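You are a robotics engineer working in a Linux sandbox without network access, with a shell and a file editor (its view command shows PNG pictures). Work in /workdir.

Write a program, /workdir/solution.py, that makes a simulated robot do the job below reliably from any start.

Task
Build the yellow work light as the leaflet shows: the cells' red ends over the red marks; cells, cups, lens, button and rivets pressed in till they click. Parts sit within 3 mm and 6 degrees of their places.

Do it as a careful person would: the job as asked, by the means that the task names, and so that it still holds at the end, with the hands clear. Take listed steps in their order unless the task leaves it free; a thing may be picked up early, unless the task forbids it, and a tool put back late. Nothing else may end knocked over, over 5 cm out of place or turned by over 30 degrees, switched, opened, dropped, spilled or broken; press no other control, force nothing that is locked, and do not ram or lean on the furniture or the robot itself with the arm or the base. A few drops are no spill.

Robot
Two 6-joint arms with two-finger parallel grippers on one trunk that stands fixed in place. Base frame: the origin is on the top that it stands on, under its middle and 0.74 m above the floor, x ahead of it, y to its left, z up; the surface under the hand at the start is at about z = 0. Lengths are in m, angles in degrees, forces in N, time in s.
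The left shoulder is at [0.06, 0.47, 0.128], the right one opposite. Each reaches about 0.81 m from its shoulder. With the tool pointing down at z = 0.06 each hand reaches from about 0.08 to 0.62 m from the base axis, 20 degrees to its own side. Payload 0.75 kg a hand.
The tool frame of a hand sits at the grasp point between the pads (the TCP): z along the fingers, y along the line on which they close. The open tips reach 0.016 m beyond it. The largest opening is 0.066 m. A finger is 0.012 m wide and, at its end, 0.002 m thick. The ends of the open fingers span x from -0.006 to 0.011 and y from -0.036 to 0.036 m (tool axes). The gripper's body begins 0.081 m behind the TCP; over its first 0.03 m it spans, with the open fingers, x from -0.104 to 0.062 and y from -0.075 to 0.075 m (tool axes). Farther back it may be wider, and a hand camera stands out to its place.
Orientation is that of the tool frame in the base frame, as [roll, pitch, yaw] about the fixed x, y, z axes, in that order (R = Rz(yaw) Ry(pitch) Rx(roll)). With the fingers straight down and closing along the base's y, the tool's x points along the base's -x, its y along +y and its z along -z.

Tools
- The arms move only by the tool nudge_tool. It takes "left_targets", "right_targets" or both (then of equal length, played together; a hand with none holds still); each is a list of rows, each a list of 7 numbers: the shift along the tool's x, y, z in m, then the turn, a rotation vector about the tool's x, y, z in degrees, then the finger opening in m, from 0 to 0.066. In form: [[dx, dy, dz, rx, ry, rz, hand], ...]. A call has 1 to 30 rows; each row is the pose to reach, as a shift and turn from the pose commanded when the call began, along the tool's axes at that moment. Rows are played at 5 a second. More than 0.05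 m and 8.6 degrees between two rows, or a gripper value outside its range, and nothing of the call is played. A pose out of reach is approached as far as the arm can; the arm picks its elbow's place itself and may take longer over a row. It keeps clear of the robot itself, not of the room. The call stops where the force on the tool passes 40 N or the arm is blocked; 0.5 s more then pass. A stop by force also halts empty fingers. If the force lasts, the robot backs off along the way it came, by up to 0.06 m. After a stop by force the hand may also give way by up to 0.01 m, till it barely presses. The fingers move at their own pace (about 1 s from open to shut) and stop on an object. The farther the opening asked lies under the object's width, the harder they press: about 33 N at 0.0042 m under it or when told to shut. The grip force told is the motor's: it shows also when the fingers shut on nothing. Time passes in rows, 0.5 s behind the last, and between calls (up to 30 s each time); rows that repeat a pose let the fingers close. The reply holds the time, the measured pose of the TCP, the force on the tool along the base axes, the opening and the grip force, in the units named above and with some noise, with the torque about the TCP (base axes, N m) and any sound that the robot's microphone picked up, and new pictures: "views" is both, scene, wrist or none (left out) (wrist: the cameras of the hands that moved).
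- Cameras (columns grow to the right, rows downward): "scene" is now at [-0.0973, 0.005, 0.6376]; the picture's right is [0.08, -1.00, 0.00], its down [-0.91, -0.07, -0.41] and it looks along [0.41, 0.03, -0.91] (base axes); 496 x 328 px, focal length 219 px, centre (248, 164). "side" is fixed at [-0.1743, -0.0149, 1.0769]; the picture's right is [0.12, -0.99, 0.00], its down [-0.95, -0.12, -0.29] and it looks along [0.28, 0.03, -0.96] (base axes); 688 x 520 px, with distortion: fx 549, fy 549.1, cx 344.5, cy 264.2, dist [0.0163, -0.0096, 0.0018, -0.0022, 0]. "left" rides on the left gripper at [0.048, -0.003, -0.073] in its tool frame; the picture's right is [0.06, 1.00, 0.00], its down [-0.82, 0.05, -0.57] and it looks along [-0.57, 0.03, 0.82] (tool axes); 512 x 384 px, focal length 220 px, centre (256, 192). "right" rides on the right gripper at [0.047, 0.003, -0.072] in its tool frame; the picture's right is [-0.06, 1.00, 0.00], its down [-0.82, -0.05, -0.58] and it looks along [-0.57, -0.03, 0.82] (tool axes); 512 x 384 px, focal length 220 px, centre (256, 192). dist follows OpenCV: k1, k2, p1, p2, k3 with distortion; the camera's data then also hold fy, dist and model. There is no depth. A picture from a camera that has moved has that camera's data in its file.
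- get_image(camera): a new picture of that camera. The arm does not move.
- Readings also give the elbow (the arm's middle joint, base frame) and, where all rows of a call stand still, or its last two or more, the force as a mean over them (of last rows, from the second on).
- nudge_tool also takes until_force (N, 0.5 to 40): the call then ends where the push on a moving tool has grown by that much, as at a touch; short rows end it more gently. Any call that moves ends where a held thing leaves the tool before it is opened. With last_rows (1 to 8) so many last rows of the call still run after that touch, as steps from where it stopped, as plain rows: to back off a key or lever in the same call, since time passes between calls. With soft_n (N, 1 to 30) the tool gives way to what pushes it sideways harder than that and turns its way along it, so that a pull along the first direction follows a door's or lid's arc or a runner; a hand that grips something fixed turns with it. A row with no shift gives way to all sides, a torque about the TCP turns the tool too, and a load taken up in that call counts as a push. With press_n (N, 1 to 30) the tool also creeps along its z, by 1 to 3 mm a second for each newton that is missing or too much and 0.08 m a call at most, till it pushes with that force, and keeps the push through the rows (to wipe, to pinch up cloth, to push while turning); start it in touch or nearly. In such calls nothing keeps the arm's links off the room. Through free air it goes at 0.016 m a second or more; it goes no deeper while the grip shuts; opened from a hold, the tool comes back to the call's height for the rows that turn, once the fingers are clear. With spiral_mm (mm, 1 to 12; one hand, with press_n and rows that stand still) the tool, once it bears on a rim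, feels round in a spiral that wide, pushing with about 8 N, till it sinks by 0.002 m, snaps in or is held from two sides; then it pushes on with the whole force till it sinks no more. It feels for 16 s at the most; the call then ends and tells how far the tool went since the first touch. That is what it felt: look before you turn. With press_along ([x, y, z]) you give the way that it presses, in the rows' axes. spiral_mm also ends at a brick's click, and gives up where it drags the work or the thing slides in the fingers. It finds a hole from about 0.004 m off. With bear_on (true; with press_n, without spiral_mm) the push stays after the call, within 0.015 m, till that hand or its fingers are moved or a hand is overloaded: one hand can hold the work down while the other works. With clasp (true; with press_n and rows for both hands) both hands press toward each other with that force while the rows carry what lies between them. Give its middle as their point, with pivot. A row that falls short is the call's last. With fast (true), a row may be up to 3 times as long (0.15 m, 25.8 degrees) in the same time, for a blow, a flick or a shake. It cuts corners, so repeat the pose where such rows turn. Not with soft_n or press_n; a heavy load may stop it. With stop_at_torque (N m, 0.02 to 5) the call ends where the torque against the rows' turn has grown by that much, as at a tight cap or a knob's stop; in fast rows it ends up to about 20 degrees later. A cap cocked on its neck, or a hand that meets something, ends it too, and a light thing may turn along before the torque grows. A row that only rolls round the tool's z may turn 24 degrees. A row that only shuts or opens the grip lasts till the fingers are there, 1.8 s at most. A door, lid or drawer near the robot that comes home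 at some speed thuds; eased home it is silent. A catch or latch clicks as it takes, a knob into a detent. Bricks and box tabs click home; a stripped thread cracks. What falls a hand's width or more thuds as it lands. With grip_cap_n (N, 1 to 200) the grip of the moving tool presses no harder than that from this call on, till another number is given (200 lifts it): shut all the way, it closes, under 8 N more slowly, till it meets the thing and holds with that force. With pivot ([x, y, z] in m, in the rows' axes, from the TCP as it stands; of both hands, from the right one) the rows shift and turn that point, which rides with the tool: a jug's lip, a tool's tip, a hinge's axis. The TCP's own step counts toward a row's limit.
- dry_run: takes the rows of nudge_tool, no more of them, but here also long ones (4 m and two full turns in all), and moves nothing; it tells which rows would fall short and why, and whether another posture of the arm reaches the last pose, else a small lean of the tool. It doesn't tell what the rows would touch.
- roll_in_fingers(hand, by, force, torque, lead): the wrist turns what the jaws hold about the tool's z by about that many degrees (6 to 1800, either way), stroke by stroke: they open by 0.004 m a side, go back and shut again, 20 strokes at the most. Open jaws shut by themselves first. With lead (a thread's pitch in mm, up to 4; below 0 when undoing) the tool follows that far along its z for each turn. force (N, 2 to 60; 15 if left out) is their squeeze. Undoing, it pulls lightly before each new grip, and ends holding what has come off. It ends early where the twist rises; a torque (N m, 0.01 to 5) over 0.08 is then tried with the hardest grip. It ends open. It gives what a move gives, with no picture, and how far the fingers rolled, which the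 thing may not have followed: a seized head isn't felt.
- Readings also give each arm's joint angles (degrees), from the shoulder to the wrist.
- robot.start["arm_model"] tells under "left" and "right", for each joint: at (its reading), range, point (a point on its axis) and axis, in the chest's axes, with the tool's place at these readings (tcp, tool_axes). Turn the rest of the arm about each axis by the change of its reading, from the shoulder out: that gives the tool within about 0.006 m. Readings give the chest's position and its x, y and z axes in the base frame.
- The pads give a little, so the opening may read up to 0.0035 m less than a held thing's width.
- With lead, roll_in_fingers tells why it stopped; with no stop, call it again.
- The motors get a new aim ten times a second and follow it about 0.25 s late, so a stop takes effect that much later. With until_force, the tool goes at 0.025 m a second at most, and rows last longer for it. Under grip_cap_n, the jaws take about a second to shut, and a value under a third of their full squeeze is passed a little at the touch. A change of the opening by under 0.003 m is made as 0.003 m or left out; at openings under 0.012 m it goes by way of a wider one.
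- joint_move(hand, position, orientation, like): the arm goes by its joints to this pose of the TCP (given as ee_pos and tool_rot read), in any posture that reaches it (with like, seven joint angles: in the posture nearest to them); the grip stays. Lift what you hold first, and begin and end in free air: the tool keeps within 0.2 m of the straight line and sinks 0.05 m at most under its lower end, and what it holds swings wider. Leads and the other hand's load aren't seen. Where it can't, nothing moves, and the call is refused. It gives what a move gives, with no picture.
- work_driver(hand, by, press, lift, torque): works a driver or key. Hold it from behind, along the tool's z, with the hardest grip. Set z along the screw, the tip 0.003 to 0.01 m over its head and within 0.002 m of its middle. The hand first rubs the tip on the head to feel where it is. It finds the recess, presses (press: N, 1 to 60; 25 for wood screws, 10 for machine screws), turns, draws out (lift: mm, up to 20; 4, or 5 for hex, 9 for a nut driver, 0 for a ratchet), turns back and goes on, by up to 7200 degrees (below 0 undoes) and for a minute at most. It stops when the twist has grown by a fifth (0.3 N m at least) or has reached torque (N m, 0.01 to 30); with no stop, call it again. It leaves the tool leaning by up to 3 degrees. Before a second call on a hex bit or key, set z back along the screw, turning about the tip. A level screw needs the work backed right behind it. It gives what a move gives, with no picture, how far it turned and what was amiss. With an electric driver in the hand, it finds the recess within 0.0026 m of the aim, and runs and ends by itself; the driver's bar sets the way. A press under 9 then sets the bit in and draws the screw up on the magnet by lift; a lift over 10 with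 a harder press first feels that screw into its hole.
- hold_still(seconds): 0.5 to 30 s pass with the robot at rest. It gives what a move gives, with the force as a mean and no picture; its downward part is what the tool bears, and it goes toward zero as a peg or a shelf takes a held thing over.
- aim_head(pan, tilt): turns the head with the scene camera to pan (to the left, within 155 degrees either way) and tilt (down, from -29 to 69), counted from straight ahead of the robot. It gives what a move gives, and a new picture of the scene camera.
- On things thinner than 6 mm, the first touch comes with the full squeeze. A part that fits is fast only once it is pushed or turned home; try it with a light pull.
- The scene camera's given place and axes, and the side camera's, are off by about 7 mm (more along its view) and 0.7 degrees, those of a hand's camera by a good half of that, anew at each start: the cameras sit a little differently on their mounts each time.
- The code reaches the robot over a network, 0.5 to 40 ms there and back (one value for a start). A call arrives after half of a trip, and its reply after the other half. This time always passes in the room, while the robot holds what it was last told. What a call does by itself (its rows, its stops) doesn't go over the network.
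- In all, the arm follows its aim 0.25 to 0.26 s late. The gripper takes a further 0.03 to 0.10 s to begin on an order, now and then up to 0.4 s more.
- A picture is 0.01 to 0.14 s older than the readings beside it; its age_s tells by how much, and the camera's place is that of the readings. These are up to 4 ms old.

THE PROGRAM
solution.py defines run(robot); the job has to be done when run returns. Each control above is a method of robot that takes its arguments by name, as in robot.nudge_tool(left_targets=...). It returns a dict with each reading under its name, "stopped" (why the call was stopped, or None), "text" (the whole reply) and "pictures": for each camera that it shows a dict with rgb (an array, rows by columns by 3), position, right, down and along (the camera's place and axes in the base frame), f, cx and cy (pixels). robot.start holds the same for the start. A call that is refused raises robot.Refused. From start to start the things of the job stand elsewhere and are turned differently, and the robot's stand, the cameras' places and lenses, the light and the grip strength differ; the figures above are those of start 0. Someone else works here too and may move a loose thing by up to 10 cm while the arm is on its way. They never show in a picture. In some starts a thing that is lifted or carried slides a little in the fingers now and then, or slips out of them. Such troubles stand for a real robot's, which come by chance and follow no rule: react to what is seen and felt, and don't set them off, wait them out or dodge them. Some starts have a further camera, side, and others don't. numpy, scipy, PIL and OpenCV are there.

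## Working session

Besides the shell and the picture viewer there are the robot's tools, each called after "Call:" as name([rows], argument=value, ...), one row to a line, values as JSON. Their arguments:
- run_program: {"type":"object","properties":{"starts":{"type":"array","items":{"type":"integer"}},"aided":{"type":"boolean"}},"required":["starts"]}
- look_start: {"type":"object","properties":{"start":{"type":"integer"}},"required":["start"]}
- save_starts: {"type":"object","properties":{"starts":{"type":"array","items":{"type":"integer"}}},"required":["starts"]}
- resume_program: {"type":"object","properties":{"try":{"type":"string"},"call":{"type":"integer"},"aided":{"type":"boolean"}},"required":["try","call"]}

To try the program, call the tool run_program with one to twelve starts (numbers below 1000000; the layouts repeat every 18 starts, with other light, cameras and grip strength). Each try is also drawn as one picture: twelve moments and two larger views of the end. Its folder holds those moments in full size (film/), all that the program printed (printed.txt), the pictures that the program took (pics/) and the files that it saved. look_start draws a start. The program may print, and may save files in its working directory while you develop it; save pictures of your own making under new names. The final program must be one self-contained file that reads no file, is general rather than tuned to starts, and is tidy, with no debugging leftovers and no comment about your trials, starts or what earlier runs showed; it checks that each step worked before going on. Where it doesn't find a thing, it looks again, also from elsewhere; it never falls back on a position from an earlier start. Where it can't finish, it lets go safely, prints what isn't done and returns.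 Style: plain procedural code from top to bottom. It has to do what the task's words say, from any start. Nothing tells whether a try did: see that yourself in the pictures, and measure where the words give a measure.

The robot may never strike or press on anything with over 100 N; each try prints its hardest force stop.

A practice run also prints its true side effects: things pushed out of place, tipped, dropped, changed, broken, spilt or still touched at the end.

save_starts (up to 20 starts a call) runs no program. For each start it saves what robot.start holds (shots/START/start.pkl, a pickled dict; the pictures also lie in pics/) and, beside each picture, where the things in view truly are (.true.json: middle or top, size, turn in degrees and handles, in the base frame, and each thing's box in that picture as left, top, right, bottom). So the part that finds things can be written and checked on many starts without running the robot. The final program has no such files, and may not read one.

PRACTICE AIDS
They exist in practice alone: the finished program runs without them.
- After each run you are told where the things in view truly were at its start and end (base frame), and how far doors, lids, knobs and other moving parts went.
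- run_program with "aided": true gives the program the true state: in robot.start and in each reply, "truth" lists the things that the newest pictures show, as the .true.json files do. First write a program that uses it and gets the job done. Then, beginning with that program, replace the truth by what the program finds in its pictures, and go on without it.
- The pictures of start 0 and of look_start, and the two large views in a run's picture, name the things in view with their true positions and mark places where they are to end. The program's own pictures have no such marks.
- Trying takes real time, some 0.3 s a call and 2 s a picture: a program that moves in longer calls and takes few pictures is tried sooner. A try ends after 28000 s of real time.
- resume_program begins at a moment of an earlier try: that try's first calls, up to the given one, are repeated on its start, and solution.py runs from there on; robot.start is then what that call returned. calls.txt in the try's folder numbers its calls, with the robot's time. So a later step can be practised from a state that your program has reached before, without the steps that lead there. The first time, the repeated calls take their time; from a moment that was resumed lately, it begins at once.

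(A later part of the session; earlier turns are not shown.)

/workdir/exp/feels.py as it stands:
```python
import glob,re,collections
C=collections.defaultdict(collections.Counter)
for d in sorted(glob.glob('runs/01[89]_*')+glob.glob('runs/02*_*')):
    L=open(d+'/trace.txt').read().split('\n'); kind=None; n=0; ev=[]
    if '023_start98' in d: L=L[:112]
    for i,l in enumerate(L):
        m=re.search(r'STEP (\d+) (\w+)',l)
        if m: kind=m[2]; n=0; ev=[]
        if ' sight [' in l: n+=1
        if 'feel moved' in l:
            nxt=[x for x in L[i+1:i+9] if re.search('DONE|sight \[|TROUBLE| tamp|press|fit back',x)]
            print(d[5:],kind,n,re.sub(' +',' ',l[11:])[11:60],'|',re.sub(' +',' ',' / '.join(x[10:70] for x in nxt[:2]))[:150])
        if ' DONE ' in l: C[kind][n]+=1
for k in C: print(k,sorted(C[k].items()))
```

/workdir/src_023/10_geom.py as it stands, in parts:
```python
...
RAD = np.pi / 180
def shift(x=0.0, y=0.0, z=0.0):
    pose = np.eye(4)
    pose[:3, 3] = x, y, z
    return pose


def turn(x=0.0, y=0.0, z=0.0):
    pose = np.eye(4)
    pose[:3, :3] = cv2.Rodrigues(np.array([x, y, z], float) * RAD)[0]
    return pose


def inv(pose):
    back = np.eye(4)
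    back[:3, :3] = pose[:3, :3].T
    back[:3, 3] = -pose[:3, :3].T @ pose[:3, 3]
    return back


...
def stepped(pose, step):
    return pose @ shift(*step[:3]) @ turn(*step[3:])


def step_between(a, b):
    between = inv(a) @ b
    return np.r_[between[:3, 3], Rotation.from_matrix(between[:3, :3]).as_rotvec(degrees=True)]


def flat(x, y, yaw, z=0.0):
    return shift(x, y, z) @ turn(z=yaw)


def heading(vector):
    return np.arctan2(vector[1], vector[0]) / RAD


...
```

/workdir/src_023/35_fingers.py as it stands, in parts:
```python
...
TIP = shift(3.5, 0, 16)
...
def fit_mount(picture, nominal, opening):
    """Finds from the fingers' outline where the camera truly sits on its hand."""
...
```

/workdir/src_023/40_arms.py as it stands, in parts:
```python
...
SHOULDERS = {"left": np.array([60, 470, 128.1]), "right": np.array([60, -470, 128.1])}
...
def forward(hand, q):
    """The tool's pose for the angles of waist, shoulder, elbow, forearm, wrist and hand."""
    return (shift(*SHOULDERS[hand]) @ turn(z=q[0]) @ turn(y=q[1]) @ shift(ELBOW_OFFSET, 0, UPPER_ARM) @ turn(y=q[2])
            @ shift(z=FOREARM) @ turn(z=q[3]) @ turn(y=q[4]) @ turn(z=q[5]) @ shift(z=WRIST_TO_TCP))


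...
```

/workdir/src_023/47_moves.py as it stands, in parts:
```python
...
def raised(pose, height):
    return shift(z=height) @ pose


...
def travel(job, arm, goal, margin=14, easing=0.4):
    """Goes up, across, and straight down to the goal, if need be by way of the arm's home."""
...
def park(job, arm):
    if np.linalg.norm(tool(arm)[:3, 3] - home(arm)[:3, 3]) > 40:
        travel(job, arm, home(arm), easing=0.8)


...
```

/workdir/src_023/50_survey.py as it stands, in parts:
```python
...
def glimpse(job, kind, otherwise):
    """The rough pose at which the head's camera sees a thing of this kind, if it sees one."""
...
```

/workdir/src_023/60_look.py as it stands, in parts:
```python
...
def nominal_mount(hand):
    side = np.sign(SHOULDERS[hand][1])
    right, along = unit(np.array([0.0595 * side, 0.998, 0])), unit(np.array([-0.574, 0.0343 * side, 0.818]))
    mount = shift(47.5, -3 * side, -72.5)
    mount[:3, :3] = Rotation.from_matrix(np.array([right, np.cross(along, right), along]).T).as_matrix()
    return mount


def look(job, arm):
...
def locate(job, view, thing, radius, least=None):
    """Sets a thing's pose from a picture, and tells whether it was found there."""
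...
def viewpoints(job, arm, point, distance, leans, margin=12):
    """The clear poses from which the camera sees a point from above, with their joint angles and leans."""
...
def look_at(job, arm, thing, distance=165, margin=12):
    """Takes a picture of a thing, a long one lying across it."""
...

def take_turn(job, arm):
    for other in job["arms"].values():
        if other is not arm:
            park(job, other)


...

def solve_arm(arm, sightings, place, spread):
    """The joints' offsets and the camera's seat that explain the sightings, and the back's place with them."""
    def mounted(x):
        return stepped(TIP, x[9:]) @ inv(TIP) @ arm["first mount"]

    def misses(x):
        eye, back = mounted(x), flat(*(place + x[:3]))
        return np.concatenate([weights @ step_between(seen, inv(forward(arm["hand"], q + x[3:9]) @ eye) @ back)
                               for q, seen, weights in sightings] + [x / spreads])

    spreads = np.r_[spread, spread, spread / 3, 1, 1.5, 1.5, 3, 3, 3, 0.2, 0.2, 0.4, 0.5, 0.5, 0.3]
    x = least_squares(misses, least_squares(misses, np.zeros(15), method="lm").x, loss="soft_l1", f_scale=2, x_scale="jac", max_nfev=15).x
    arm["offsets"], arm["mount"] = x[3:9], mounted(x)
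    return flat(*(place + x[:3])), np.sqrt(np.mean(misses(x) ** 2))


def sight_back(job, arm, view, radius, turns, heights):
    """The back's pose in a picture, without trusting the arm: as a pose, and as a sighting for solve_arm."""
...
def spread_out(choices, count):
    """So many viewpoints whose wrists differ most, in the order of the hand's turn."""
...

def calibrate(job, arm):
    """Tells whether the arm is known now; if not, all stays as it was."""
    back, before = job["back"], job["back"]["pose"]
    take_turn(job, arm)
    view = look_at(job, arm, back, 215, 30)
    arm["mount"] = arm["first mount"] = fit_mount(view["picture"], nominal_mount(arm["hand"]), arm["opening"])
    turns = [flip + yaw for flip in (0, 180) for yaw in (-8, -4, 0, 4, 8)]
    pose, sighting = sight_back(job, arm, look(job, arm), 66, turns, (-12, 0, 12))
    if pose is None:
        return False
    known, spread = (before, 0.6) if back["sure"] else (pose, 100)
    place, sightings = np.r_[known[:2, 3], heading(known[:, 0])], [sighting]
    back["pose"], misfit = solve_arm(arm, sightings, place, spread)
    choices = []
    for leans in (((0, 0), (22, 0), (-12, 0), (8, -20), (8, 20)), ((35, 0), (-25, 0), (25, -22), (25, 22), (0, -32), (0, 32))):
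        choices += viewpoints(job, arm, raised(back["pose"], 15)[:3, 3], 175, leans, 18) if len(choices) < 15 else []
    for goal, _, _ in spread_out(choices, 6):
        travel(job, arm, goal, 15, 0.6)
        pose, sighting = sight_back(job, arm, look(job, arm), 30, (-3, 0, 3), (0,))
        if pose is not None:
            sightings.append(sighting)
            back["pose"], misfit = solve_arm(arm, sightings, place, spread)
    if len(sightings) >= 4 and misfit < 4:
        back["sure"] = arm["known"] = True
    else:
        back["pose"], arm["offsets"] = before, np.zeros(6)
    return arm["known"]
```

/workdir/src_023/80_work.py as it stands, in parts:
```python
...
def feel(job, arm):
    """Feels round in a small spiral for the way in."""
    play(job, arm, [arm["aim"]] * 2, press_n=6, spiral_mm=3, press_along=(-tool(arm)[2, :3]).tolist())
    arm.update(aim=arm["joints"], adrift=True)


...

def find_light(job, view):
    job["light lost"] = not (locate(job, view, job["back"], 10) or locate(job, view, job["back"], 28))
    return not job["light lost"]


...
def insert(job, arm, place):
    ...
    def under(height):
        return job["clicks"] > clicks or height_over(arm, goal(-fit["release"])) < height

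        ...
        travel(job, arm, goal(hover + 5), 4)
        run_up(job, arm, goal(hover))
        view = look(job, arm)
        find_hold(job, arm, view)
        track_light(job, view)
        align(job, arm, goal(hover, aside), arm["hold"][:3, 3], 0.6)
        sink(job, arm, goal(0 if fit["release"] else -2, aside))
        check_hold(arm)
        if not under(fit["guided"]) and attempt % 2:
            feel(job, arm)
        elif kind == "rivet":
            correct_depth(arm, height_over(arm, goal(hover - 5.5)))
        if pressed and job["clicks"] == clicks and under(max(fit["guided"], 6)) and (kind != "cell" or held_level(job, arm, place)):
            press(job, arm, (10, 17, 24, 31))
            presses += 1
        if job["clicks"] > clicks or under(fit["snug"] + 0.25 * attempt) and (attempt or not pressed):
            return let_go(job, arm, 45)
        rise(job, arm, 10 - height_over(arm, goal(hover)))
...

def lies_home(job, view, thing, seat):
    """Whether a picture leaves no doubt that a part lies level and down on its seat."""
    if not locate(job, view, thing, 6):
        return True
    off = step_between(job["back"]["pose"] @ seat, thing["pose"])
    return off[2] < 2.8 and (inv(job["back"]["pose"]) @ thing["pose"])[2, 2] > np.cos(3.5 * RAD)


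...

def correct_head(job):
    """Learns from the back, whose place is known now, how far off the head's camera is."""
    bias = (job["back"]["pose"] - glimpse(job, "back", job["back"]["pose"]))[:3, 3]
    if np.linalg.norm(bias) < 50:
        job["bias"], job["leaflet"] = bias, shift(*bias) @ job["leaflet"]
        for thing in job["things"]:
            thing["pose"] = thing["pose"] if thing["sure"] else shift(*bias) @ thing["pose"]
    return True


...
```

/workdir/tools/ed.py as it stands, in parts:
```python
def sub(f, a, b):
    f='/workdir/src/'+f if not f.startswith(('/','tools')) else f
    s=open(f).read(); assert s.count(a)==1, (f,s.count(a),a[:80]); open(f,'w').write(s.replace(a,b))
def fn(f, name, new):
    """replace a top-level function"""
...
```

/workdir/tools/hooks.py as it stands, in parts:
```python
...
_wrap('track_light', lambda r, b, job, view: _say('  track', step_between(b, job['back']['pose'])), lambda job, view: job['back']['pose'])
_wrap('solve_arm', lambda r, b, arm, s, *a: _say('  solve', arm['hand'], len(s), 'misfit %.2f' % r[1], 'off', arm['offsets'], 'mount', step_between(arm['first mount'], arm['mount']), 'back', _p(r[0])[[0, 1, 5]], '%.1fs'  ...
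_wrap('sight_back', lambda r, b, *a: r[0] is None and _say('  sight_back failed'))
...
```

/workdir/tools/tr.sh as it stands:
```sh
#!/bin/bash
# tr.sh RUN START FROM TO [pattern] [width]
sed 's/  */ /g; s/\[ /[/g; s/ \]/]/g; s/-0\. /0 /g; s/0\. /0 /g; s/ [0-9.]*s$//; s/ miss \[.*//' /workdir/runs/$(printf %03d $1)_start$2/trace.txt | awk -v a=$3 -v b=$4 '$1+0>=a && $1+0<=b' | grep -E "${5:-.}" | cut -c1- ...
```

```bash
cd /workdir; sed -i "s/glob.glob('runs\/01\[89\]_\*')+glob.glob('runs\/02\*_\*')/glob.glob('runs\/02[1-9]_*')/" exp/feels.py; python3 exp/feels.py 2>/dev/null | cut -c1-190
```

```text
021_start59 rivet 2  [-0.1 1.2 -0.9 -1. -0.3 0.7] F [-0. 1.5 9.6] |  fit back r10 s0.87 n417 step [ 0.6 0.5 -0. 0.1 0. 0. / sight [31. -0.] doubt 0.62 foreseen 0.45
021_start59 rivet 4  [-0.9 0.7 -0.6 -1.1 -0.5 0.9] F [1.2 1.4 9.6] |  fit back r10 s0.80 n342 step [ 0. 0.7 -0.2 0.2 -0.1 0. / sight [31. 1.] doubt 0.69 foreseen 0.48
021_start59 rivet 2  [-1.4 3.1 -6.9 -0.2 -0.2 -0.2] F [-1.1 5. 8.9] |  tamp back [0.226, -0.026, 0.022] -150.0 | lens[-16.6 -0.8 / fit back r10 s0.93 n217 step [-0.4 -0.8 0.8 -0.6 -0.4 -0.
021_start60 lens 2  [ 0.1 -0. -1.2 0.1 -0.2 0.2] F [-0.2 3.1 10.2] | DONE lens by hand [ 0.7 -0.5 1.5] back [0.237, 0.04, 0.022]
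021_start60 rivet 2  [ -1.1 1.1 -11.4 -0.2 -0.2 -0. ] F [-0.9 1.7 9.  |  tamp back [0.237, 0.04, 0.022] 166.0 | lens[-17.5 -0.2 51 / fit back r10 s0.86 n313 step [ 0.4 0.1 -0.4 0.4 0.2 -0.
021_start60 rivet 2  [-0.7 -2.2 -6.9 0.2 -0.2 0.1] F [-1.2 4.4 9.6] |  tamp back [0.236, 0.037, 0.022] 168.0 | button[74.5 0.5 49 / fit back r10 s0.89 n243 step [ 0.4 -0.4 0.5 -0.1 0.2 0.
021_start62 rivet 2  [-0.9 -0.7 -8.4 0.1 0.3 -0.1] F [-0.1 -2.3 8.7] |  tamp back [0.248, -0.039, 0.022] 13.0 | cup[-67.7 0.2 36 / fit back r10 s0.87 n301 step [-0. 1.4 1.1 0.6 -0.2 -0.
021_start62 rivet 2  [ -2.4 5. -12.4 -0.6 0.1 -0.1] F [-0.1 1.7 8.7] |  tamp back [0.247, -0.037, 0.022] 12.0 | cup[ 0.8 -1.2 36. ] / fit back r10 s0.86 n278 step [ 1.1 -0.2 2.2 -0.5 -0.1 0.
021_start63 rivet 2  [-0.3 0.5 -5.6 -1.1 -0. 0.3] F [-1.6 4.9 9.4] |  tamp back [0.187, -0.092, 0.022] -84.0 | cup[-1. 0.1 36. / fit back r10 s0.93 n354 step [ 0. 0.9 -0. 0.2 0.1 0.
021_start64 lens 2  [ 0.9 1.4 -0.7 -0.6 0.4 -0.7] F [-0.7 -1.1 9.8] |  press 0.1,-0.0,-0.1/11 0.1,-0.1,-0.2/20 0.1,-0.1,-0.4/24 - / DONE lens by hand [ 6.5 -0.4 1.7] back [0.244, -0.037, 0.0
021_start68 lens 2  [-1.1 0.1 -0.3 0.3 -0.4 0.1] F [ 0.4 -1.5 9.5] |  press 0.0,-0.1,-0.0/15 -0.1,-0.2,-0.1/22 -0.1,-0.3,-0.2/26 / fit back r10 s0.91 n80 step [ 2. 0.9 0.3 0. 0.1 -0.1
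021_start87 button 2  [-0.4 -0. -6.3 -0.2 0. -0.1] F [ 1.1 -3.5 9.3] |  press -0.4,0.3,0.1/1 -0.2,-0.0,-0.2/14 -0.3,0.1,-0.3/18 -0 / DONE button by hand [-1.7 -0.1 3.8] back [0.236, 0.028, 0
021_start90 lens 2  [-0.3 0.3 -0.8 -0.9 -0.1 0.2] F [-0.7 1.3 9.9] |  press -0.0,0.2,-0.1/11 -0.0,0.2,-0.2/14 -0.1,0.2,-0.3/27 - / DONE lens by hand [0.4 0.4 0. ] back [0.249, -0.038, 0.022]
022_start77 lens 2  [ 0.1 -0.4 -0.4 -0.2 0.2 -0. ] F [-0.3 1.4 9. ] |  press 0.0,-0.4,-0.1/18 -0.0,-0.5,-0.1/20 0.1,-0.7,-0.2/28 / tamp back [0.225, -0.023, 0.022] -150.0 | cup[-35. -0.6 
022_start81 rivet 2  [ -1.8 1.5 -11.4 3.6 -1.1 -0.3] F [-0.5 3.1 8.8] |  tamp back [0.187, -0.09, 0.022] -84.0 | cup[-68.5 -0.8 36 / fit back r10 s0.92 n421 step [ 0.1 0.6 0.3 0.4 -0.2 -0.
022_start84 rivet 2  [ 0.9 -1.3 -8. 0.2 -0.2 -0.1] F [-0.9 -4.2 9.4] |  tamp back [0.242, -0.034, 0.022] 13.0 | cup[-67.7 0.2 36 / fit back r10 s0.87 n221 step [ 0.8 -2. 2. -0.5 -0.6 -0.
023_start73 lens 2  [ 9.5 4.5 -0.5 -0.4 0.2 -1.7] F [-2.5 -2.7 9.4] |  press 0.2,0.0,-0.1/13 0.5,0.0,-0.1/18 0.3,0.0,-0.2/24 0.4, / fit back r10 s0.14 n17 step [ 7.7 6.7 1.3 0. -0.2 0.7
023_start85 rivet 2  [ 0.1 -0.7 -7.6 -0.3 -0.4 0. ] F [-1.6 2.2 7.8] |  tamp back [0.24, 0.037, 0.022] -13.0 | cup[34. -0.4 36. ] / fit back r10 s0.89 n234 step [ 0.6 0.7 -0.1 0.1 -0.3 0.
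023_start85 rivet 2  [-0.5 -0.6 -7.4 0.3 -0.1 -0.1] F [-4.3 13.8 6.9] |  tamp back [0.241, 0.036, 0.022] -13.0 | lens[-17.5 0.1 5 / fit back r10 s0.85 n141 step [-0.7 0.1 -0.4 0.8 0. -0.
023_start85 rivet 2  [-0.6 1.5 -9.2 -0.4 -0.3 -0. ] F [-2.9 3.3 9.2] |  tamp back [0.242, 0.035, 0.022] -13.0 | button[73.8 0.6 49 / fit back r10 s0.80 n104 step [ 0.2 0.1 -0.1 -0. -0.1 0.
023_start86 rivet 2  [-0.8 0. -8.7 -0.3 0. 0.1] F [-1.2 2.8 8.8] |  tamp back [0.238, 0.033, 0.022] 165.0 | lens[-17.5 -0.5 5 / fit back r10 s0.87 n317 step [-0.1 -0.8 -0.6 0.3 -0.1 0.
023_start86 rivet 2  [-0.3 1.7 -8.7 0. -0. 0.7] F [-0.8 3. 9.1] |  tamp back [0.238, 0.032, 0.022] 166.0 | button[74.2 -0. 49 / fit back r10 s0.86 n228 step [-0.4 -1.2 -0.3 -0.3 0.2 0.
023_start88 rivet 2  [-0.6 -0.7 -8.4 -0.3 -0.1 0.1] F [-0.3 1.7 8.4] |  tamp back [0.238, 0.031, 0.022] -15.0 | button[74.7 -0.7 49 / fit back r10 s0.85 n177 step [ 2.7 -0.4 0.5 0.1 -0.5 0.
023_start92 rivet 2  [-0.8 1.7 -8.9 -0.3 -0.4 0.4] F [-0.7 2.5 9. ] |  tamp back [0.245, 0.037, 0.022] -14.0 | cup[34.2 -0.7 36. ] / fit back r10 s0.87 n213 step [ 1.3 -0.1 1.2 -0. -0.4 0.
023_start93 rivet 2  [ -0.4 -1.8 -11.9 1. 0.6 -0.3] F [3.8 4.4 7.7] |  tamp back [0.246, 0.137, 0.022] 5.0 | button[74.2 -0.5 49. / fit back r10 s0.94 n330 step [-1.9 -6.8 1.3 -0.3 0.3 -0.
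023_start94 rivet 2  [-0.8 0.4 -6.1 0.3 -0.4 -0.2] F [-0.9 2.2 7.7] |  tamp back [0.251, -0.027, 0.022] 14.0 | cup[-69.1 -0.3 36 / fit back r10 s0.89 n122 step [ 1.7 0.7 1.9 0.1 -1. 0.
023_start96 rivet 2  [-0.9 -2.1 -8.7 0.2 -0.1 0.2] F [-1.4 4.7 9.3] |  tamp back [0.237, 0.033, 0.022] 169.0 | button[74.3 0.2 49 / fit back r10 s0.87 n201 step [-0.3 -0.3 -0.7 -0.1 0. 0.
023_start97 button 2  [-0.1 0.3 -6.1 0.1 0. 0. ] F [ 1. -2.8 9.6] |  press -0.0,0.1,-0.1/6 -0.1,0.3,-1.5/12 -0.0,0.2,-0.9/-7 / DONE button by hand [-0.9 0.3 1.5] back [0.272, 0.099, 0.0
023_start98 switch 2  [-1.9 1. -4.9 -0.2 -0.4 -0.1] F [ 0.3 -1.3 9.8] | DONE switch by hand [-0.3 2.3 -1.2] back [0.246, -0.038, 0.
cell [(1, 70)]
switch [(1, 33), (2, 2)]
strip [(1, 28), (2, 5)]
cup [(1, 128), (2, 4)]
front [(1, 31), (2, 2)]
lens [(1, 16), (2, 15), (3, 2)]
button [(1, 26), (2, 7)]
rivet [(1, 76), (2, 55), (5, 1)]
```

```bash
cd /workdir; for k in switch strip front; do echo == $k; grep -h -B1 "DONE $k" runs/02[123]_*/trace.txt | grep " fit " | awk '{printf "%s/%s ", $6,$7}'; echo; grep -h "DONE $k" runs/02[123]_*/trace.txt | sed 's/.*by hand \(\[[^]]*\]\).*/\1/' | tr -s ' ' | tr '\n' ' '; echo; done; grep -h -A1 -E "fit (switch|strip|front) r6" runs/02[123]_*/trace.txt | grep -B1 STEP | cut -c1-150 | head -20
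```

```text
== switch
s0.83/n110 s0.91/n99 s0.92/n106 s0.93/n112 s0.88/n119 s0.86/n105 s0.94/n113 s0.89/n101 s0.93/n104 s0.82/n104 s0.87/n91 s0.75/n101 s0.80/n113 s0.92/n96 s0.89/n110 s0.90/n105 s0.84/n113 s0.94/n120 s0.87/n109 s0.93/n107 s0.81/n98 s0.82/n110 s0.92/n99 s0.89/n117 s0.80/n118 s0.92/n100 s0.93/n116 s0.92/n99 s0.92/n107 s0.91/n107 s0.92/n100 s0.84/n96 s0.89/n97 s0.84/n109 s0.08/n9 
[-0.2 0.2 -1.7] [-0.1 0.1 -1. ] [ 0.7 0.7 -2.2] [ 0.1 0.4 -0.6] [-0.4 -0.1 -0.7] [ 0.1 -0.5 -0.6] [ 0.6 0.4 -1.1] [-0.1 0.2 -0.9] [ 0.6 -0.3 -1.2] [ 0.2 -0.4 -0.5] [-0.5 -0.2 -0.5] [0.4 0.2 0.1] [ 0.7 -0.1 -1.6] [ 0.4 0.1 -1.2] [ 0.2 -0.5 -1.1] [-0.2 0.4 -1. ] [ 0.4 0.1 -1.8] [-0.2 -0.5 -1. ] [-0.1 -0.1 0.1] [ 0.1 -0.2 -0.8] [ 1.1 0.5 -1.2] [ 0.5 -0.8 -1.5] [ 0.4 0.2 -0.7] [ 0.1 -0.1 -1.2] [ 1.3 0.2 -1.5] [-0.3 0.1 -0.5] [ 0.3 -0.4 -1.2] [ 0. 0.5 -0.8] [ 0.1 0.1 -0.7] [ 0.7 -0.5 -1.3] [ 0.5 0.5 -1.6] [ 0.2 0.3 -2.1] [-0.4 0.2 -1.1] [ 0.5 0.4 -0.5] [-0.3 2.3 -1.2] 
== strip
s0.92/n197 s0.92/n138 s0.95/n116 s0.92/n177 s0.94/n198 s0.96/n205 s0.86/n172 s0.96/n161 s0.92/n174 s0.77/n172 s0.93/n173 s0.94/n159 s0.90/n188 s0.96/n216 s0.90/n195 s0.95/n208 s0.95/n136 s0.95/n170 s0.95/n159 s0.96/n203 s0.91/n190 s0.96/n207 s0.94/n141 s0.88/n115 s0.91/n170 s0.95/n136 s0.97/n203 s0.94/n210 s0.93/n230 s0.97/n217 s0.96/n202 s0.95/n202 s0.91/n176 
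[-0.6 -0. -0.7] [ 0.2 -0.4 -0.6] [-0.1 0.2 -0.6] [ 0.9 0.5 -0.3] [-0.2 0.4 -0.2] [ 0.7 0.4 -0. ] [-0.2 0.4 -0.5] [-0.6 0.3 -0.7] [ 0. 0.3 -0. ] [ 0.4 -0.3 -0.7] [-0.2 -0.1 -0.5] [ 0.5 0.4 -0.2] [ 0. 0.5 -0.3] [ 0.3 -0.1 0. ] [ 0. -0.4 0.1] [-0.6 0.6 0.9] [-0. -0.5 -0.2] [-0.1 0.7 0.3] [ 0.9 0.1 -0.5] [-0.6 0.4 -0.4] [ 0.2 0.4 -0.6] [ 0.2 0.5 -0.1] [ 0.3 -0.2 -0.3] [-0.5 0.4 -0.4] [ 0.1 0.1 -0.8] [-0.4 -0.2 -0.4] [ 0.1 0.4 -0.1] [-0.3 0. -0.3] [0.3 0. 0. ] [ 0.1 0.4 -0.5] [ 0. -0.1 -0.4] [-0.3 -0.4 -0.6] [-0.3 0.5 -0.4] 
== front
s0.79/n221 s0.73/n212 s0.74/n205 s0.75/n214 s0.73/n194 s0.79/n224 s0.79/n233 s0.72/n207 s0.77/n221 s0.71/n210 s0.84/n242 s0.78/n232 s0.76/n216 s0.78/n220 s0.69/n193 s0.76/n223 s0.71/n204 s0.77/n242 s0.81/n225 s0.74/n205 s0.77/n216 s0.79/n234 s0.82/n242 s0.77/n217 s0.79/n222 s0.77/n217 s0.81/n231 s0.77/n221 s0.77/n224 s0.79/n227 s0.75/n219 s0.74/n210 s0.74/n206 
[-0.2 -0.5 -1.1] [ 0.4 -1.1 -1. ] [-1. 0.5 -0.6] [-0.7 -0.7 -1.9] [-0.1 0.5 -1.5] [-0.3 -0.3 -0.3] [-0.2 0.7 0.9] [ 0. 0.2 -0.6] [ 0.4 0.4 -1. ] [-0.4 -0.1 -0.9] [ 0.6 -0.3 -0.4] [0.3 1. 0. ] [-0.8 0.4 -0.3] [ 0.8 -1.1 -0.4] [-0.2 0.2 -1.7] [-0.3 -0.1 -0.7] [-0.7 -0.7 -0.2] [-1.6 1.4 -1.4] [-0.1 -0.4 -1. ] [ 0.1 0.3 -0.2] [-0.2 0.2 -1.5] [ 0.3 -0.2 -0. ] [ 0.5 0.8 -0.5] [-0.7 -0.3 -0.7] [-0.5 0.8 -0.3] [ 0.7 0.1 -0.3] [-0.4 0.2 -0.1] [-1.4 0.2 -1.4] [ 1. -0.4 -0.4] [ 0.1 0.2 -0.5] [-0.7 -0.7 -1.4] [-0.3 -0.6 0. ] [-1.3 0.6 -0.6] 
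813  1701   fit strip r6 s0.92 n146 step [ 0.3  4.1  3.7  0.7 -5.   2.8] at [256.5 -47.5  24.3  18.9] 0.0s
813  1701 STEP 3 strip
--
965  2037   fit strip r6 s0.87 n145 step [ 1.1  4.5  3.6  0.  -4.3  2.4] at [251.3 -29.9  23.5  15.9] 0.0s
965  2037 STEP 3 strip
```

```bash
cd /workdir; for d in runs/01[5-9]_* runs/02*; do [ -f $d/trace.txt ] || continue; n=$(grep -cE "TROUBLE.*(left the tool|not in the fingers)" $d/trace.txt); [ $n -gt 0 ] && echo "$d $n $(awk '/STEP/{k=$5} /TROUBLE.*(left the tool|not in the fingers)/{printf "%s@%s ",k,$1}' $d/trace.txt) | $(grep RESULT $d/trace.txt | cut -c11-70)"; done; ls -d runs/01[5-9]_* runs/02* | wc -l
```

```text
runs/016_start23 1 lens@432  | 
runs/016_start32 1 switch@156  | RESULT Not done: switch, strip, cup, cup, cup, cup, front, l
runs/018_start44 1 @81  | RESULT The work light is built.
runs/018_start45 2 lens@674 lens@687  | RESULT The work light is built.
runs/018_start48 1 @40  | RESULT Not done: cell, switch, strip, cup, cup, cup, cup, fr
runs/018_start53 2 @42 cell@184  | RESULT The work light is built.
runs/022_start77 1 strip@174  | RESULT The work light is built.
runs/023_start88 1 cell@112  | RESULT The work light is built.
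runs/023_start98 2 strip@511 strip@1545  |  RESULT Not done: strip, cup, cup, cup, cup, front, lens, bu
71
```

```bash
cd /workdir; tools/tr.sh 16 32 140 190 . 200 | head -50; echo; tools/tr.sh 22 77 165 195 . 200 | head -30; echo; tools/tr.sh 23 88 100 135 . 200 | head -30
```

```text
142 276 fit switch r28 s0.93 n139 step [-2.9 -1.5 0.2 -0.1 0 95.3] at [432.1 -72.4 0.2 95.3]
142 276 fit rivet r28 s0.79 n22 step [0 -12.7 17.5 -38.7 0 -0.] at [411.5 54.4 0 -38.7]
142 276 inspect switch True
142 276 plan switch cost 1.0 right open 27 tool [431.7 -68.9 23.2 -179.9 0 -84.7] -> [162. 59.7 45. 179.9 0.1 -14.9]
145 282 fit switch r9 s0.87 n102 step [0 -0.3 -0.6 0 -0.1 -0.] at [432.4 -72.4 -0.4 95.2]
146 284 align 1 from [-3.5 -3.2 -11. -1.1 1. 0.1] to [0.5 0.9 0.7 0.2 0 0.2] trim [13 -33 -28 -15 3 33]
150 289 sink -0.5,-0.5,18.4/4 -0.6,-0.6,12.8/5 -0.4,-0.3,7.7/5 -1.3,-0.5,-0.1/3
151 291 grip 14.7 33.2
153 292 hold True step [-0.4 0 0.7 -0.1 0 0.] open 14.7
155 294 reset right [-2 -43 -5 7 -2 -5]
156 298 TEXT stopped in row 14 (right hand): the held thing left the tool; the commanded pose is now the measured one
156 298 TROUBLE Trying again: stopped in row 14 (right hand): the held thing left the tool; the commanded pose is now the measured one
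159 302 STEP 2 switch
161 304 reset right [0 -34 -20 -9 5 -4]
165 315 fit switch r28 s0.19 n35 step [5.5 -17.2 0.5 1.8 0.7 6.2] at [154.3 76.2 52.6 170.1]
165 315 fit strip r28 s0.85 n95 step [3.4 2.6 0.1 0 0.1 179.4] at [70.3 -85.8 0.1 -174.6]
165 315 fit switch r28 s0.19 n35 step [5.5 -17.2 0.5 1.8 0.7 6.2] at [154.3 76.2 52.6 170.1]
167 318 fit switch r28 s0.25 n35 step [4.4 -18. 1.2 0.3 0.5 7.3] at [155.6 76.8 53.3 171.2]
167 318 fit switch r28 s0.25 n35 step [4.4 -18. 1.2 0.3 0.5 7.3] at [155.6 76.8 53.3 171.2]
167 318 inspect switch False
167 318 STEP 2 switch
169 324 stock leaf [502.8 3.4 0.] back(237,40) front(432,-371) stand(226,285) strip(70,-86) lens(335,-147) button(283,163) cup(192,-112) cup(275,-317) cup(218,-361) cup(273,-234) rivet(198,242) rivet(
171 329 fit switch r28 s0.11 n16 step [-9.7 -5.3 0 0 0 -7.] at [58.8 115.1 0 -7.]
171 329 fit switch r28 s0.11 n16 step [-9.7 -5.3 0 0 0 -7.] at [58.8 115.1 0 -7.]
173 332 fit switch r28 s0.12 n15 step [-1.2 0 0 0 0 82.3] at [67.3 120.3 0 82.3]
173 332 fit switch r28 s0.12 n15 step [-1.2 0 0 0 0 82.3] at [67.3 120.3 0 82.3]
173 332 inspect switch False
173 332 STEP 2 switch
175 338 stock leaf [502.8 3.4 0.] back(237,40) front(432,-371) stand(226,285) strip(70,-86) lens(335,-147) button(283,163) cup(192,-112) cup(275,-317) cup(218,-361) cup(273,-234) rivet(198,242) rivet(
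177 343 fit switch r28 s0.13 n20 step [18.7 4.3 0 0 0 79.8] at [111.3 92.6 0 79.8]
177 343 fit switch r28 s0.13 n20 step [18.7 4.3 0 0 0 79.8] at [111.3 92.6 0 79.8]
179 346 fit switch r28 s0.15 n17 step [18.8 5.2 0 0 0 75.2] at [111.4 93.5 0 75.2]
179 346 fit switch r28 s0.15 n17 step [18.8 5.2 0 0 0 75.2] at [111.4 93.5 0 75.2]
179 346 inspect switch False
179 346 STEP 2 switch
181 351 stock leaf [502.8 3.4 0.] back(237,40) front(432,-371) stand(226,285) strip(70,-86) lens(335,-147) button(283,163) cup(192,-112) cup(275,-317) cup(218,-361) cup(273,-234) rivet(198,242) rivet(
183 357 fit switch r28 s0.07 n11 step [2.2 24.3 0 0 0 170.1] at [62.7 116.6 0 170.1]
183 357 fit switch r28 s0.07 n11 step [2.2 24.3 0 0 0 170.1] at [62.7 116.6 0 170.1]
185 360 fit switch r28 s0.12 n14 step [-25.8 3.4 0 0 0 -2.7] at [34.7 95.7 0 -2.7]
185 360 fit switch r28 s0.12 n14 step [-25.8 3.4 0 0 0 -2.7] at [34.7 95.7 0 -2.7]
185 360 inspect switch False
185 360 STEP 2 switch
187 366 stock leaf [502.8 3.4 0.] back(237,40) front(432,-371) stand(226,285) strip(70,-86) lens(335,-147) button(283,163) cup(192,-112) cup(275,-317) cup(218,-361) cup(273,-234) rivet(198,242) rivet(
189 371 fit switch r28 s0.21 n18 step [31.6 -20.7 0 0 0 -6.7] at [136.3 99.7 0 -6.7]
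189 371 fit switch r28 s0.21 n18 step [31.6 -20.7 0 0 0 -6.7] at [136.3 99.7 0 -6.7]

167 334 fit strip r9 s0.89 n206 step [0 -0.6 0.3 0 0 0.] at [149. 65.2 -0.2 -96.]
167 334 align 0 from [0.4 -0.5 -2.2 0.1 0 0.2] to [0.4 -0.5 -2.2 0.1 0 0.2] trim [-1 9 -40 -1 40 12]
170 338 sink -0.1,-2.8,7.8/0 0.3,-0.1,2.2/5 0.2,0.1,0.0/4
171 340 grip 47.3 32.8
173 341 hold True step [-0.2 -0.1 -0.1 0 -0.1 -0.2] open 47.3
174 344 TEXT stopped in row 9 (right hand): the held thing left the tool; the commanded pose is now the measured one
174 344 TROUBLE Trying again: stopped in row 9 (right hand): the held thing left the tool; the commanded pose is now the measured one
177 348 STEP 3 strip
179 350 reset right [-2 -33 -5 1 -5 -3]
182 360 fit strip r28 s0.94 n246 step [-3.9 -15.5 -0.8 0.1 -0.2 16.] at [161.5 36.9 -0.8 -127.5]
182 360 inspect strip True
182 360 plan strip cost 1.6 left open 59 tool [159.4 34.2 17.2 180 0.2 52.5] -> [238.4 -17.8 36.6 -179.9 0.2 29.9]
185 367 fit strip r9 s0.91 n225 step [-0.3 -0.6 -0.1 0 0.3 0.] at [161.1 37.6 -1. -127.5]
186 370 align 1 from [-1.8 2.9 -4.9 0.4 -0.1 -0.1] to [0 0.5 0.1 -0.3 0 -0.2] trim [19 11 -91 -18 66 6]
190 375 sink -0.3,1.4,12.7/1 -0.1,-0.0,7.0/4 0.1,-0.4,1.2/4 -0.2,0.0,-0.6/4
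191 377 grip 47.3 33.6
193 379 hold True step [0.3 0.1 0.2 0 0 -0.6] open 47.3
195 381 reset left [-1 -40 0 2 -10 -2]

103 216 fit cell r9 s0.92 n96 step [-1. 0.2 -1.5 -0.2 1.4 0.] at [228.4 217.3 7.4 78.3]
104 219 align 1 from [0.7 1.3 -0.3 1.3 -0.3 -0.2] to [0.4 -0.2 -0.3 -0.1 -0.1 -0.1] trim [2 1 9 -8 -1 0]
108 224 sink 0.5,-0.3,17.8/5 0.5,0.0,11.7/6 0.3,0.7,5.6/6 1.3,-0.2,0.6/7
109 225 grip 17.2 33.2
111 227 hold True step [-0.5 0.1 2.5 0 -2.8 -0.] open 17.2
112 230 TEXT stopped in row 8 (left hand): the held thing left the tool; the commanded pose is now the measured one
112 230 TROUBLE Trying again: stopped in row 8 (left hand): the held thing left the tool; the commanded pose is now the measured one
115 234 STEP 0 cell
117 236 reset left [7 -13 -7 3 1 15]
119 240 fit cell r28 s0.89 n81 step [0.8 0.3 -11.5 -177.5 0 -0.1] at [358.1 429.4 -0.8 177.5]
119 240 inspect cell True
119 240 plan cell cost 3.0 left open 29 tool [361.6 429.3 18.2 -180 0 177.5] -> [178.8 52. 23. 180 0 -15.4]
122 248 fit cell r9 s0.86 n90 step [0.6 -0.1 0.7 -0.4 -0.4 -0.] at [357.3 429.6 -1.3 177.9]
122 248 align 0 from [0.8 -0.4 0.4 -0.1 -0.4 -0.4] to [0.8 -0.4 0.4 -0.1 -0.4 -0.4] trim [1 -1 2 5 2 -6]
127 254 sink 0.2,0.2,19.4/6 0.4,0.5,12.8/5 -0.0,0.8,7.1/5 0.8,0.5,1.5/6 -0.2,0.8,0.1/5
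128 255 grip 17.2 32.8
130 257 hold True step [0 0 0.3 0 0.2 0.1] open 17.2
133 266 fit back r10 s0.91 n102 step [0.2 0.6 1.2 0 0.2 0.4] at [239.4 35.9 1.2 -15.]
133 266 sight [-15. -0.] doubt 0.35 foreseen 0.37
```

```bash
cd /workdir; grep -h "fit back r10" runs/02[123]_*/trace.txt | awk '{s=substr($6,2); b=int(s*20)/20; h[b]++} END {for (k in h) print k,h[k]}' | sort -n | tr '\n' ';'; echo; grep -A3 -E "fit back r10 s0\.[3-5]" runs/02[123]_*/trace.txt | grep -E "fit back|sight" | grep -v start98 | sed 's/runs\///; s/\/trace.txt//; s/  */ /g' | cut -c1-150 | head -60
```

```text
0 1;0.05 1;0.1 1;0.15 1;0.2 1;0.25 2;0.3 1;0.35 1;0.4 8;0.45 15;0.5 8;0.55 10;0.6 11;0.65 38;0.7 52;0.75 63;0.8 161;0.85 246;0.9 214;0.95 16;
021_start62:477 889 fit back r10 s0.49 n61 step [ 5.1 -11.4 1.3 0. 0.2 -1.5] at [244.2 -43.8 -0.3 13.3] 0.1s
021_start62-479 892 fit back r10 s0.92 n122 step [-6.7 0.6 -0.1 0.1 0. 0.1] at [237.6 -44.8 -0.4 13.4] 0.1s
021_start62-479 892 sight [15. -0.] doubt 0.55 foreseen 0.51
021_start63:595 1076 fit back r10 s0.48 n55 step [-1. 4.7 -1.1 1.6 0.2 -0.4] at [192.2 -87.3 0.4 -84. ] 0.0s
021_start63-595 1076 fit back r28 s0.65 n76 step [ 0.7 1.4 -2.2 1.8 -0. -0.2] at [189.1 -89.4 -0.7 -83.8] 0.2s
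021_start63-595 1076 sight [-29. -2.] doubt 1.12 foreseen 0.83
022_start79:349 645 fit back r10 s0.47 n49 step [ 0.4 -0.1 0.1 -0.1 -0.1 0.7] at [263.4 99.9 -0.2 -78.2] 0.1s
022_start79-349 645 fit back r28 s0.48 n49 step [ 0.4 -0.1 0.1 -0. -0.1 0.7] at [263.4 99.8 -0.2 -78.2] 0.2s
022_start79-349 645 sight [ 18. -59.] doubt 0.85 foreseen 0.67
022_start79:366 673 fit back r10 s0.46 n48 step [-0.6 0.4 0.1 0. -0. 0.2] at [263.7 100.5 -0. -78. ] 0.1s
022_start79-366 673 fit back r28 s0.45 n48 step [-0.6 0.4 0.1 0. -0. 0.2] at [263.7 100.5 -0. -78. ] 0.2s
022_start79-370 678 fit back r10 s0.64 n68 step [-0.9 -0.1 0.3 -0. 0. 0.1] at [263.1 100.7 0.2 -78.1] 0.1s
022_start80:402 718 fit back r10 s0.56 n78 step [ 4.1 -11.1 1.1 -0. 0.3 -1.3] at [244.3 -44.4 -0.1 13.5] 0.1s
022_start80-402 718 sight [-16. 0.] doubt 1.46 foreseen 0.39
023_start73:611 1078 fit back r10 s0.57 n82 step [ 1.5 -1.2 0.3 -0.1 0. 0.2] at [189.5 62.5 -0.1 -92.5] 0.1s
023_start73-611 1078 sight [48. 1.] doubt 0.78 foreseen 0.50
```

```bash
cd /workdir; python3 - <<'EOF'
exec(open('/workdir/tools/ed.py').read())
fn('60_look.py','solve_arm','''def swung(hand, angle):
    """The turn about an arm's waist."""
    return shift(*SHOULDERS[hand]) @ turn(z=angle) @ shift(*-SHOULDERS[hand])


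def solve_arm(arm, other, sightings, known, spread):
    """Sets the joints' offsets and the camera's seat that explain the sightings.

    A waist's offset shows only where both arms see the same thing. So this gives the other arm's,
    along with the back's pose and the number of sightings that agree.
    """
    def mounted(x):
        return stepped(TIP, x[9:15]) @ inv(TIP) @ arm["first mount"]

    def placed(x):
        return swung(other["hand"], x[15]) @ flat(*(np.r_[known[:2, 3], heading(known[:, 0])] + x[:3]))

    def misses(x):
        eye, back = mounted(x), placed(x)
        return np.array([weights @ step_between(seen, inv(forward(arm["hand"], q + x[3:9]) @ eye) @ back)
                         for q, seen, weights in sightings])

    spreads = np.r_[spread, spread, spread / 3, 1, 1.5, 1.5, 3, 3, 3, 0.2, 0.2, 0.4, 0.5, 0.5, 0.3, 1]
    x, sizes = np.zeros(16), 0
    for _ in range(4):
        x = least_squares(lambda x: np.r_[(misses(x) / np.hypot(1, sizes / 3)).ravel(), x / spreads], x, method="lm").x
        sizes = np.linalg.norm(misses(x), axis=1, keepdims=True)
    arm["offsets"], arm["mount"] = x[3:9], mounted(x)
    return placed(x), x[15], np.sum(sizes < 8)
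''')
fn('60_look.py','calibrate','''def shift_rough(job, by):
    """Shifts all that is known only from the head's camera."""
    job["bias"], job["leaflet"] = job["bias"] + by, shift(*by) @ job["leaflet"]
    for thing in job["things"]:
        thing["pose"] = thing["pose"] if thing["sure"] else shift(*by) @ thing["pose"]


def correct_waist(job, arm, angle):
    """Swings what an arm has measured along with its waist's offset."""
    swing, before = swung(arm["hand"], angle), job["back"]["pose"]
    arm["offsets"] = arm["offsets"] + (angle, 0, 0, 0, 0, 0)
    for thing in job["things"]:
        thing["pose"] = swing @ thing["pose"] if thing["sure"] else thing["pose"]
    shift_rough(job, (swing @ before - before)[:3, 3])


def calibrate(job, arm):
    """Tells whether the arm is known now; if not, all stays as it was."""
    back, before, other = job["back"], job["back"]["pose"], other_arm(job, arm)
    park(job, other)
    view = look_at(job, arm, back, 215, 30)
    arm["mount"] = arm["first mount"] = fit_mount(view["picture"], nominal_mount(arm["hand"]), arm["opening"])
    turns = [flip + yaw for flip in (0, 180) for yaw in (-8, -4, 0, 4, 8)]
    pose, sighting = sight_back(job, arm, look(job, arm), 66, turns, (-12, 0, 12))
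    if pose is None:
        return False
    prior, sightings = (before, 0.6) if back["sure"] else (pose, 100), [sighting]
    back["pose"], waist, agreeing = solve_arm(arm, other, sightings, *prior)
    choices = []
    for leans in (((0, 0), (22, 0), (-12, 0), (8, -20), (8, 20)), ((35, 0), (-25, 0), (25, -22), (25, 22), (0, -32), (0, 32))):
        choices += viewpoints(job, arm, raised(back["pose"], 15)[:3, 3], 175, leans, 18) if len(choices) < 15 else []
    for goal, _, _ in spread_out(choices, 6):
        travel(job, arm, goal, 15, 0.6)
        pose, sighting = sight_back(job, arm, look(job, arm), 30, (-3, 0, 3), (0,))
        if pose is not None:
            sightings.append(sighting)
            back["pose"], waist, agreeing = solve_arm(arm, other, sightings, *prior)
    if agreeing < 3 or len(sightings) < 4:
        back["pose"], arm["offsets"] = before, np.zeros(6)
        return False
    pose = back["pose"]
    correct_waist(job, other, waist)
    back.update(pose=pose, sure=True)
    arm["known"] = True
    return True
''')
fn('60_look.py','take_turn','''def other_arm(job, arm):
    return next(other for other in job["arms"].values() if other is not arm)


def take_turn(job, arm):
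    park(job, other_arm(job, arm))
''')
sub('60_look.py','''    park(job, other)
    view = look_at''','''    take_turn(job, arm)
    view = look_at''')
fn('80_work.py','correct_head','''def correct_head(job):
    """Learns from the back, whose place is known now, how far off the head's camera is."""
    bias = (job["back"]["pose"] - glimpse(job, "back", job["back"]["pose"]))[:3, 3]
    if np.linalg.norm(bias) < 50:
        shift_rough(job, bias)
    return True
''')
fn('80_work.py','find_light','''def find_light(job, view):
    job["light lost"] = not any(locate(job, view, job["back"], radius, least) for least in (0.65, None) for radius in (10, 28))
    return not job["light lost"]
''')
fn('80_work.py','lies_home','''def lies_home(job, view, thing, seat):
    """Whether a picture shows a part lying level and down on its seat."""
    found = locate(job, view, thing, 6)
    off = inv(job["back"]["pose"] @ seat) @ thing["pose"]
    return found and np.linalg.norm(off[:2, 3]) < 3.5 and off[2, 3] < 2.8 and off[2, 2] > np.cos(3.5 * RAD)
''')
sub('80_work.py','''        if not under(fit["guided"]) and attempt % 2:
''','''        if not under(fit["guided"]) and attempt % 2 and kind in ("button", "rivet"):
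''')
sub('80_work.py','''    """Feels round in a small spiral for the way in."""''','''    """Feels round in a small spiral for a deep hole. On anything shallow this would only drag the light along."""''')
EOF
sed -i "s/_wrap('solve_arm', lambda r, b, arm, s, \*a: _say('  solve', arm\['hand'\], len(s), 'misfit %.2f' % r\[1\],/_wrap('solve_arm', lambda r, b, arm, o, s, *a: _say('  solve', arm['hand'], len(s), 'agree %d waist %.1f' % (r[2], r[1]),/" tools/hooks.py; grep -n solve_arm tools/hooks.py | cut -c1-200; cat tools/mock.py | head -70
```

```text
55:_wrap('solve_arm', lambda r, b, arm, o, s, *a: _say('  solve', arm['hand'], len(s), 'agree %d waist %.1f' % (r[2], r[1]), 'off', arm['offsets'], 'mount', step_between(arm['first mount'], arm['mount
"""Planner check with a perfect robot and perfect sight."""
import sys,glob,pickle,os,time
sys.path.insert(0,'/workdir/tools')
from truth import truth
src=''.join(open(f).read() for f in sorted(glob.glob('/workdir/src/[0-9]*.py'))); exec(src)
np.set_printoptions(precision=0,suppress=True,linewidth=200)
NAMES={'back':'light back','front':'light front'}
class Mock:
    class Refused(Exception): pass
    def __init__(s,d):
        s.L=pickle.load(open(d+'/log.pkl','rb')); s.start=s.L[0][1]; s.cmd={h:read_pose(s.start,h) for h in SHOULDERS}; s.open={h:.066 for h in SHOULDERS}; s.t=0; s.q={}
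    def reply(s):
        r={'stopped':None,'text':'click','heard':'snap' if sys._getframe(3).f_back.f_code.co_name=='press' else None,'time':s.t}
        for h in SHOULDERS:
            a=inverse(h,s.cmd[h]); q=s.q[h]=np.clip(s.q.get(h,a),a-lead(a,1),a-lead(a,-1)); T=forward(h,q); r[h+'_ee_pos']=T[:3,3]/1000; r[h+'_tool_rot']=Rotation.from_matrix(T[:3,:3]).as_euler('xyz',degrees=True)
            r[h+'_joint angles']=[0]*7; r[h+'_opening']=s.width/1000 if s.open[h]==0 else s.open[h]; r[h+'_force']=[0,0,0]; r[h+'_grasp_force']=0
            r[h+'_elbow']=(shift(*SHOULDERS[h])@turn(z=q[0])@turn(y=q[1])@shift(ELBOW_OFFSET,0,UPPER_ARM))[:3,3]/1000
        return r
    def nudge_tool(s,**k):
        for h in SHOULDERS:
            rows=k.get(h+'_targets')
            if rows:
                P=[s.cmd[h]]+[stepped(s.cmd[h],np.array(r[:6])*[1000,1000,1000,1,1,1]) for r in rows]
                for a,b in zip(P,P[1:]):
                    e=step_between(a,b); assert np.linalg.norm(e[:3])<50 and np.linalg.norm(e[3:])<8.6,('row too long',e)
                s.cmd[h]=P[-1]
                for p in P[1:]: a=inverse(h,p); s.q[h]=np.clip(s.q.get(h,a),a-lead(a,1),a-lead(a,-1))
                pass; s.open[h]=rows[-1][6]; s.t+=len(rows)/5+.5
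        return s.reply()
    def joint_move(s,hand,position,orientation,like): s.cmd[hand]=read_pose({hand+'_ee_pos':position,hand+'_tool_rot':orientation},hand); return s.reply()
    def dry_run(s,**k):
        (h,rows),=k.items(); h=h.split('_')[0]; T=stepped(s.cmd[h],np.array(rows[-1][:6])*[1000,1000,1000,1,1,1]); s.dry=getattr(s,'dry',0)+1
        g=min(np.linalg.norm(p-(0,0,np.clip(p[2],10,41)))-R for cx,cy,cz,R in ((-6,24,-93,167),(1,39,-37,138)) for e in (-1,1) for p in [apply(T,(cx,e*cy,cz))-SHOULDERS[h]*(1,1,0)])
        return {'text':'no clear posture' if g<0 else 'fine'}
    def aim_head(s,pan,tilt): return dict(s.reply(),pictures=s.L[{0:1,20:2,-20:3}.get(pan,1)][1]['pictures'])
def main(d,seed=None):
    global take_stock,glimpse,look,locate,find_hold,track_light,calibrate,locate_around,pick,plan,choose_site,new_job
    R=Mock(d); n=int(d.split('start')[1]); tr=truth(n%18); out=[]
    def settle(job,thing):
        thing['seer']=getattr(R,'hand','left')
        if thing.get('true') or thing['kind']=='stand': thing['sure']=True; return True
        c=[t for t in tr if NAMES.get(thing['kind'],thing['kind']) in t['name'] and not t.get('used')]
        if not c: return False
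        t=min(c,key=lambda t:np.linalg.norm(np.array(t['centre'][:2])*1000-footing(thing)[:2,3]))
        if np.linalg.norm(np.array(t['centre'][:2])*1000-footing(thing)[:2,3])>35: return False
        t['used']=True; P=flat(t['centre'][0]*1000,t['centre'][1]*1000,t['yaw']+(90 if thing['kind']=='rivet' else 0))@shift(-7*(thing['kind']=='rivet'))
        thing.update(pose=resting(job,thing['kind'],P@lying(thing['kind']))[0],sure=True,true=True); return True
    def look(job,arm):
        R.hand=arm['hand']
        v={'pose':tool(arm)@arm['mount'],'f':220,'centre':np.array([256,192]),'open':np.ones((384,512),np.float32)}; hide_fingers(v,arm['mount'],arm['opening']); arm['optics']=v
        job['back']['certainty']=np.eye(6)*1000; return v
    locate=lambda job,view,thing,radius,least=None:settle(job,thing)
    find_hold=lambda *a:True; track_light=lambda *a:True
    def locate_around(job,view,point):
        for t in job['things']:
            if np.linalg.norm(t['pose'][:2,3]-point[:2])<70+reach_of(t): settle(job,t)
    def calibrate(job,arm):
        take_turn(job,arm); look_at(job,arm,job['back'],215,30); settle(job,job['back'])
        V=viewpoints(job,arm,raised(job['back']['pose'],15)[:3,3],175,((0, 0), (22, 0), (-12, 0), (8, -20), (8, 20)),18); out.append(f'views{len(V)}')
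        for g,_,_ in spread_out(V,6): travel(job,arm,g,15,.6)
        arm['known']=True; return True
    def pick(job,thing,choice,f=O['pick']):
        R.width=choice['width']; out.append(f"{thing['kind'][:3]}{choice['arm']['hand'][0].upper()}{choice['cost']:.0f}"); f(job,thing,choice)
    globals()['print']=lambda *a,**k: out.append('['+' '.join(map(str,a))+']')
    def new_job(robot,f=O['new_job']): R.job=f(robot); return R.job
    def stock(job,view,f=O['take_stock']):
        if getattr(R,'stocked',0): return
        R.stocked=1; f(job,view); rng=np.random.default_rng(seed); keep=[t for t in job['things'] if t['kind']=='stand']
        base=[]
        for t in tr:
```

```bash
cd /workdir; python3 - <<'EOF'
exec(open('/workdir/tools/ed.py').read())
sub('60_look.py','''    if agreeing < 3 or len(sightings) < 4:
        back["pose"], arm["offsets"] = before, np.zeros(6)
        return False
    pose = back["pose"]
    correct_waist''','''    pose, back["pose"] = back["pose"], before
    if agreeing < 3 or len(sightings) < 4:
        arm["offsets"] = np.zeros(6)
        return False
    correct_waist''')
EOF
tools/mk.sh; OMP_NUM_THREADS=1 python3 tools/mock.py 1 2>&1 | tail -2 | cut -c1-400; cp -r src src_024
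```

```text
2104 solution.py
None [] 1 sim796 cpu24 dry57 [154.  60. -75.] views56 bacR2 views49 celL5 celL3 swiL6 strR2 cupR2 cupR1 cupR1 cupR1 froR1 lenL6 butR6 rivL11 rivL11 rivL11 rivL2 rivL13 rivL12 [The work light is built.]
```

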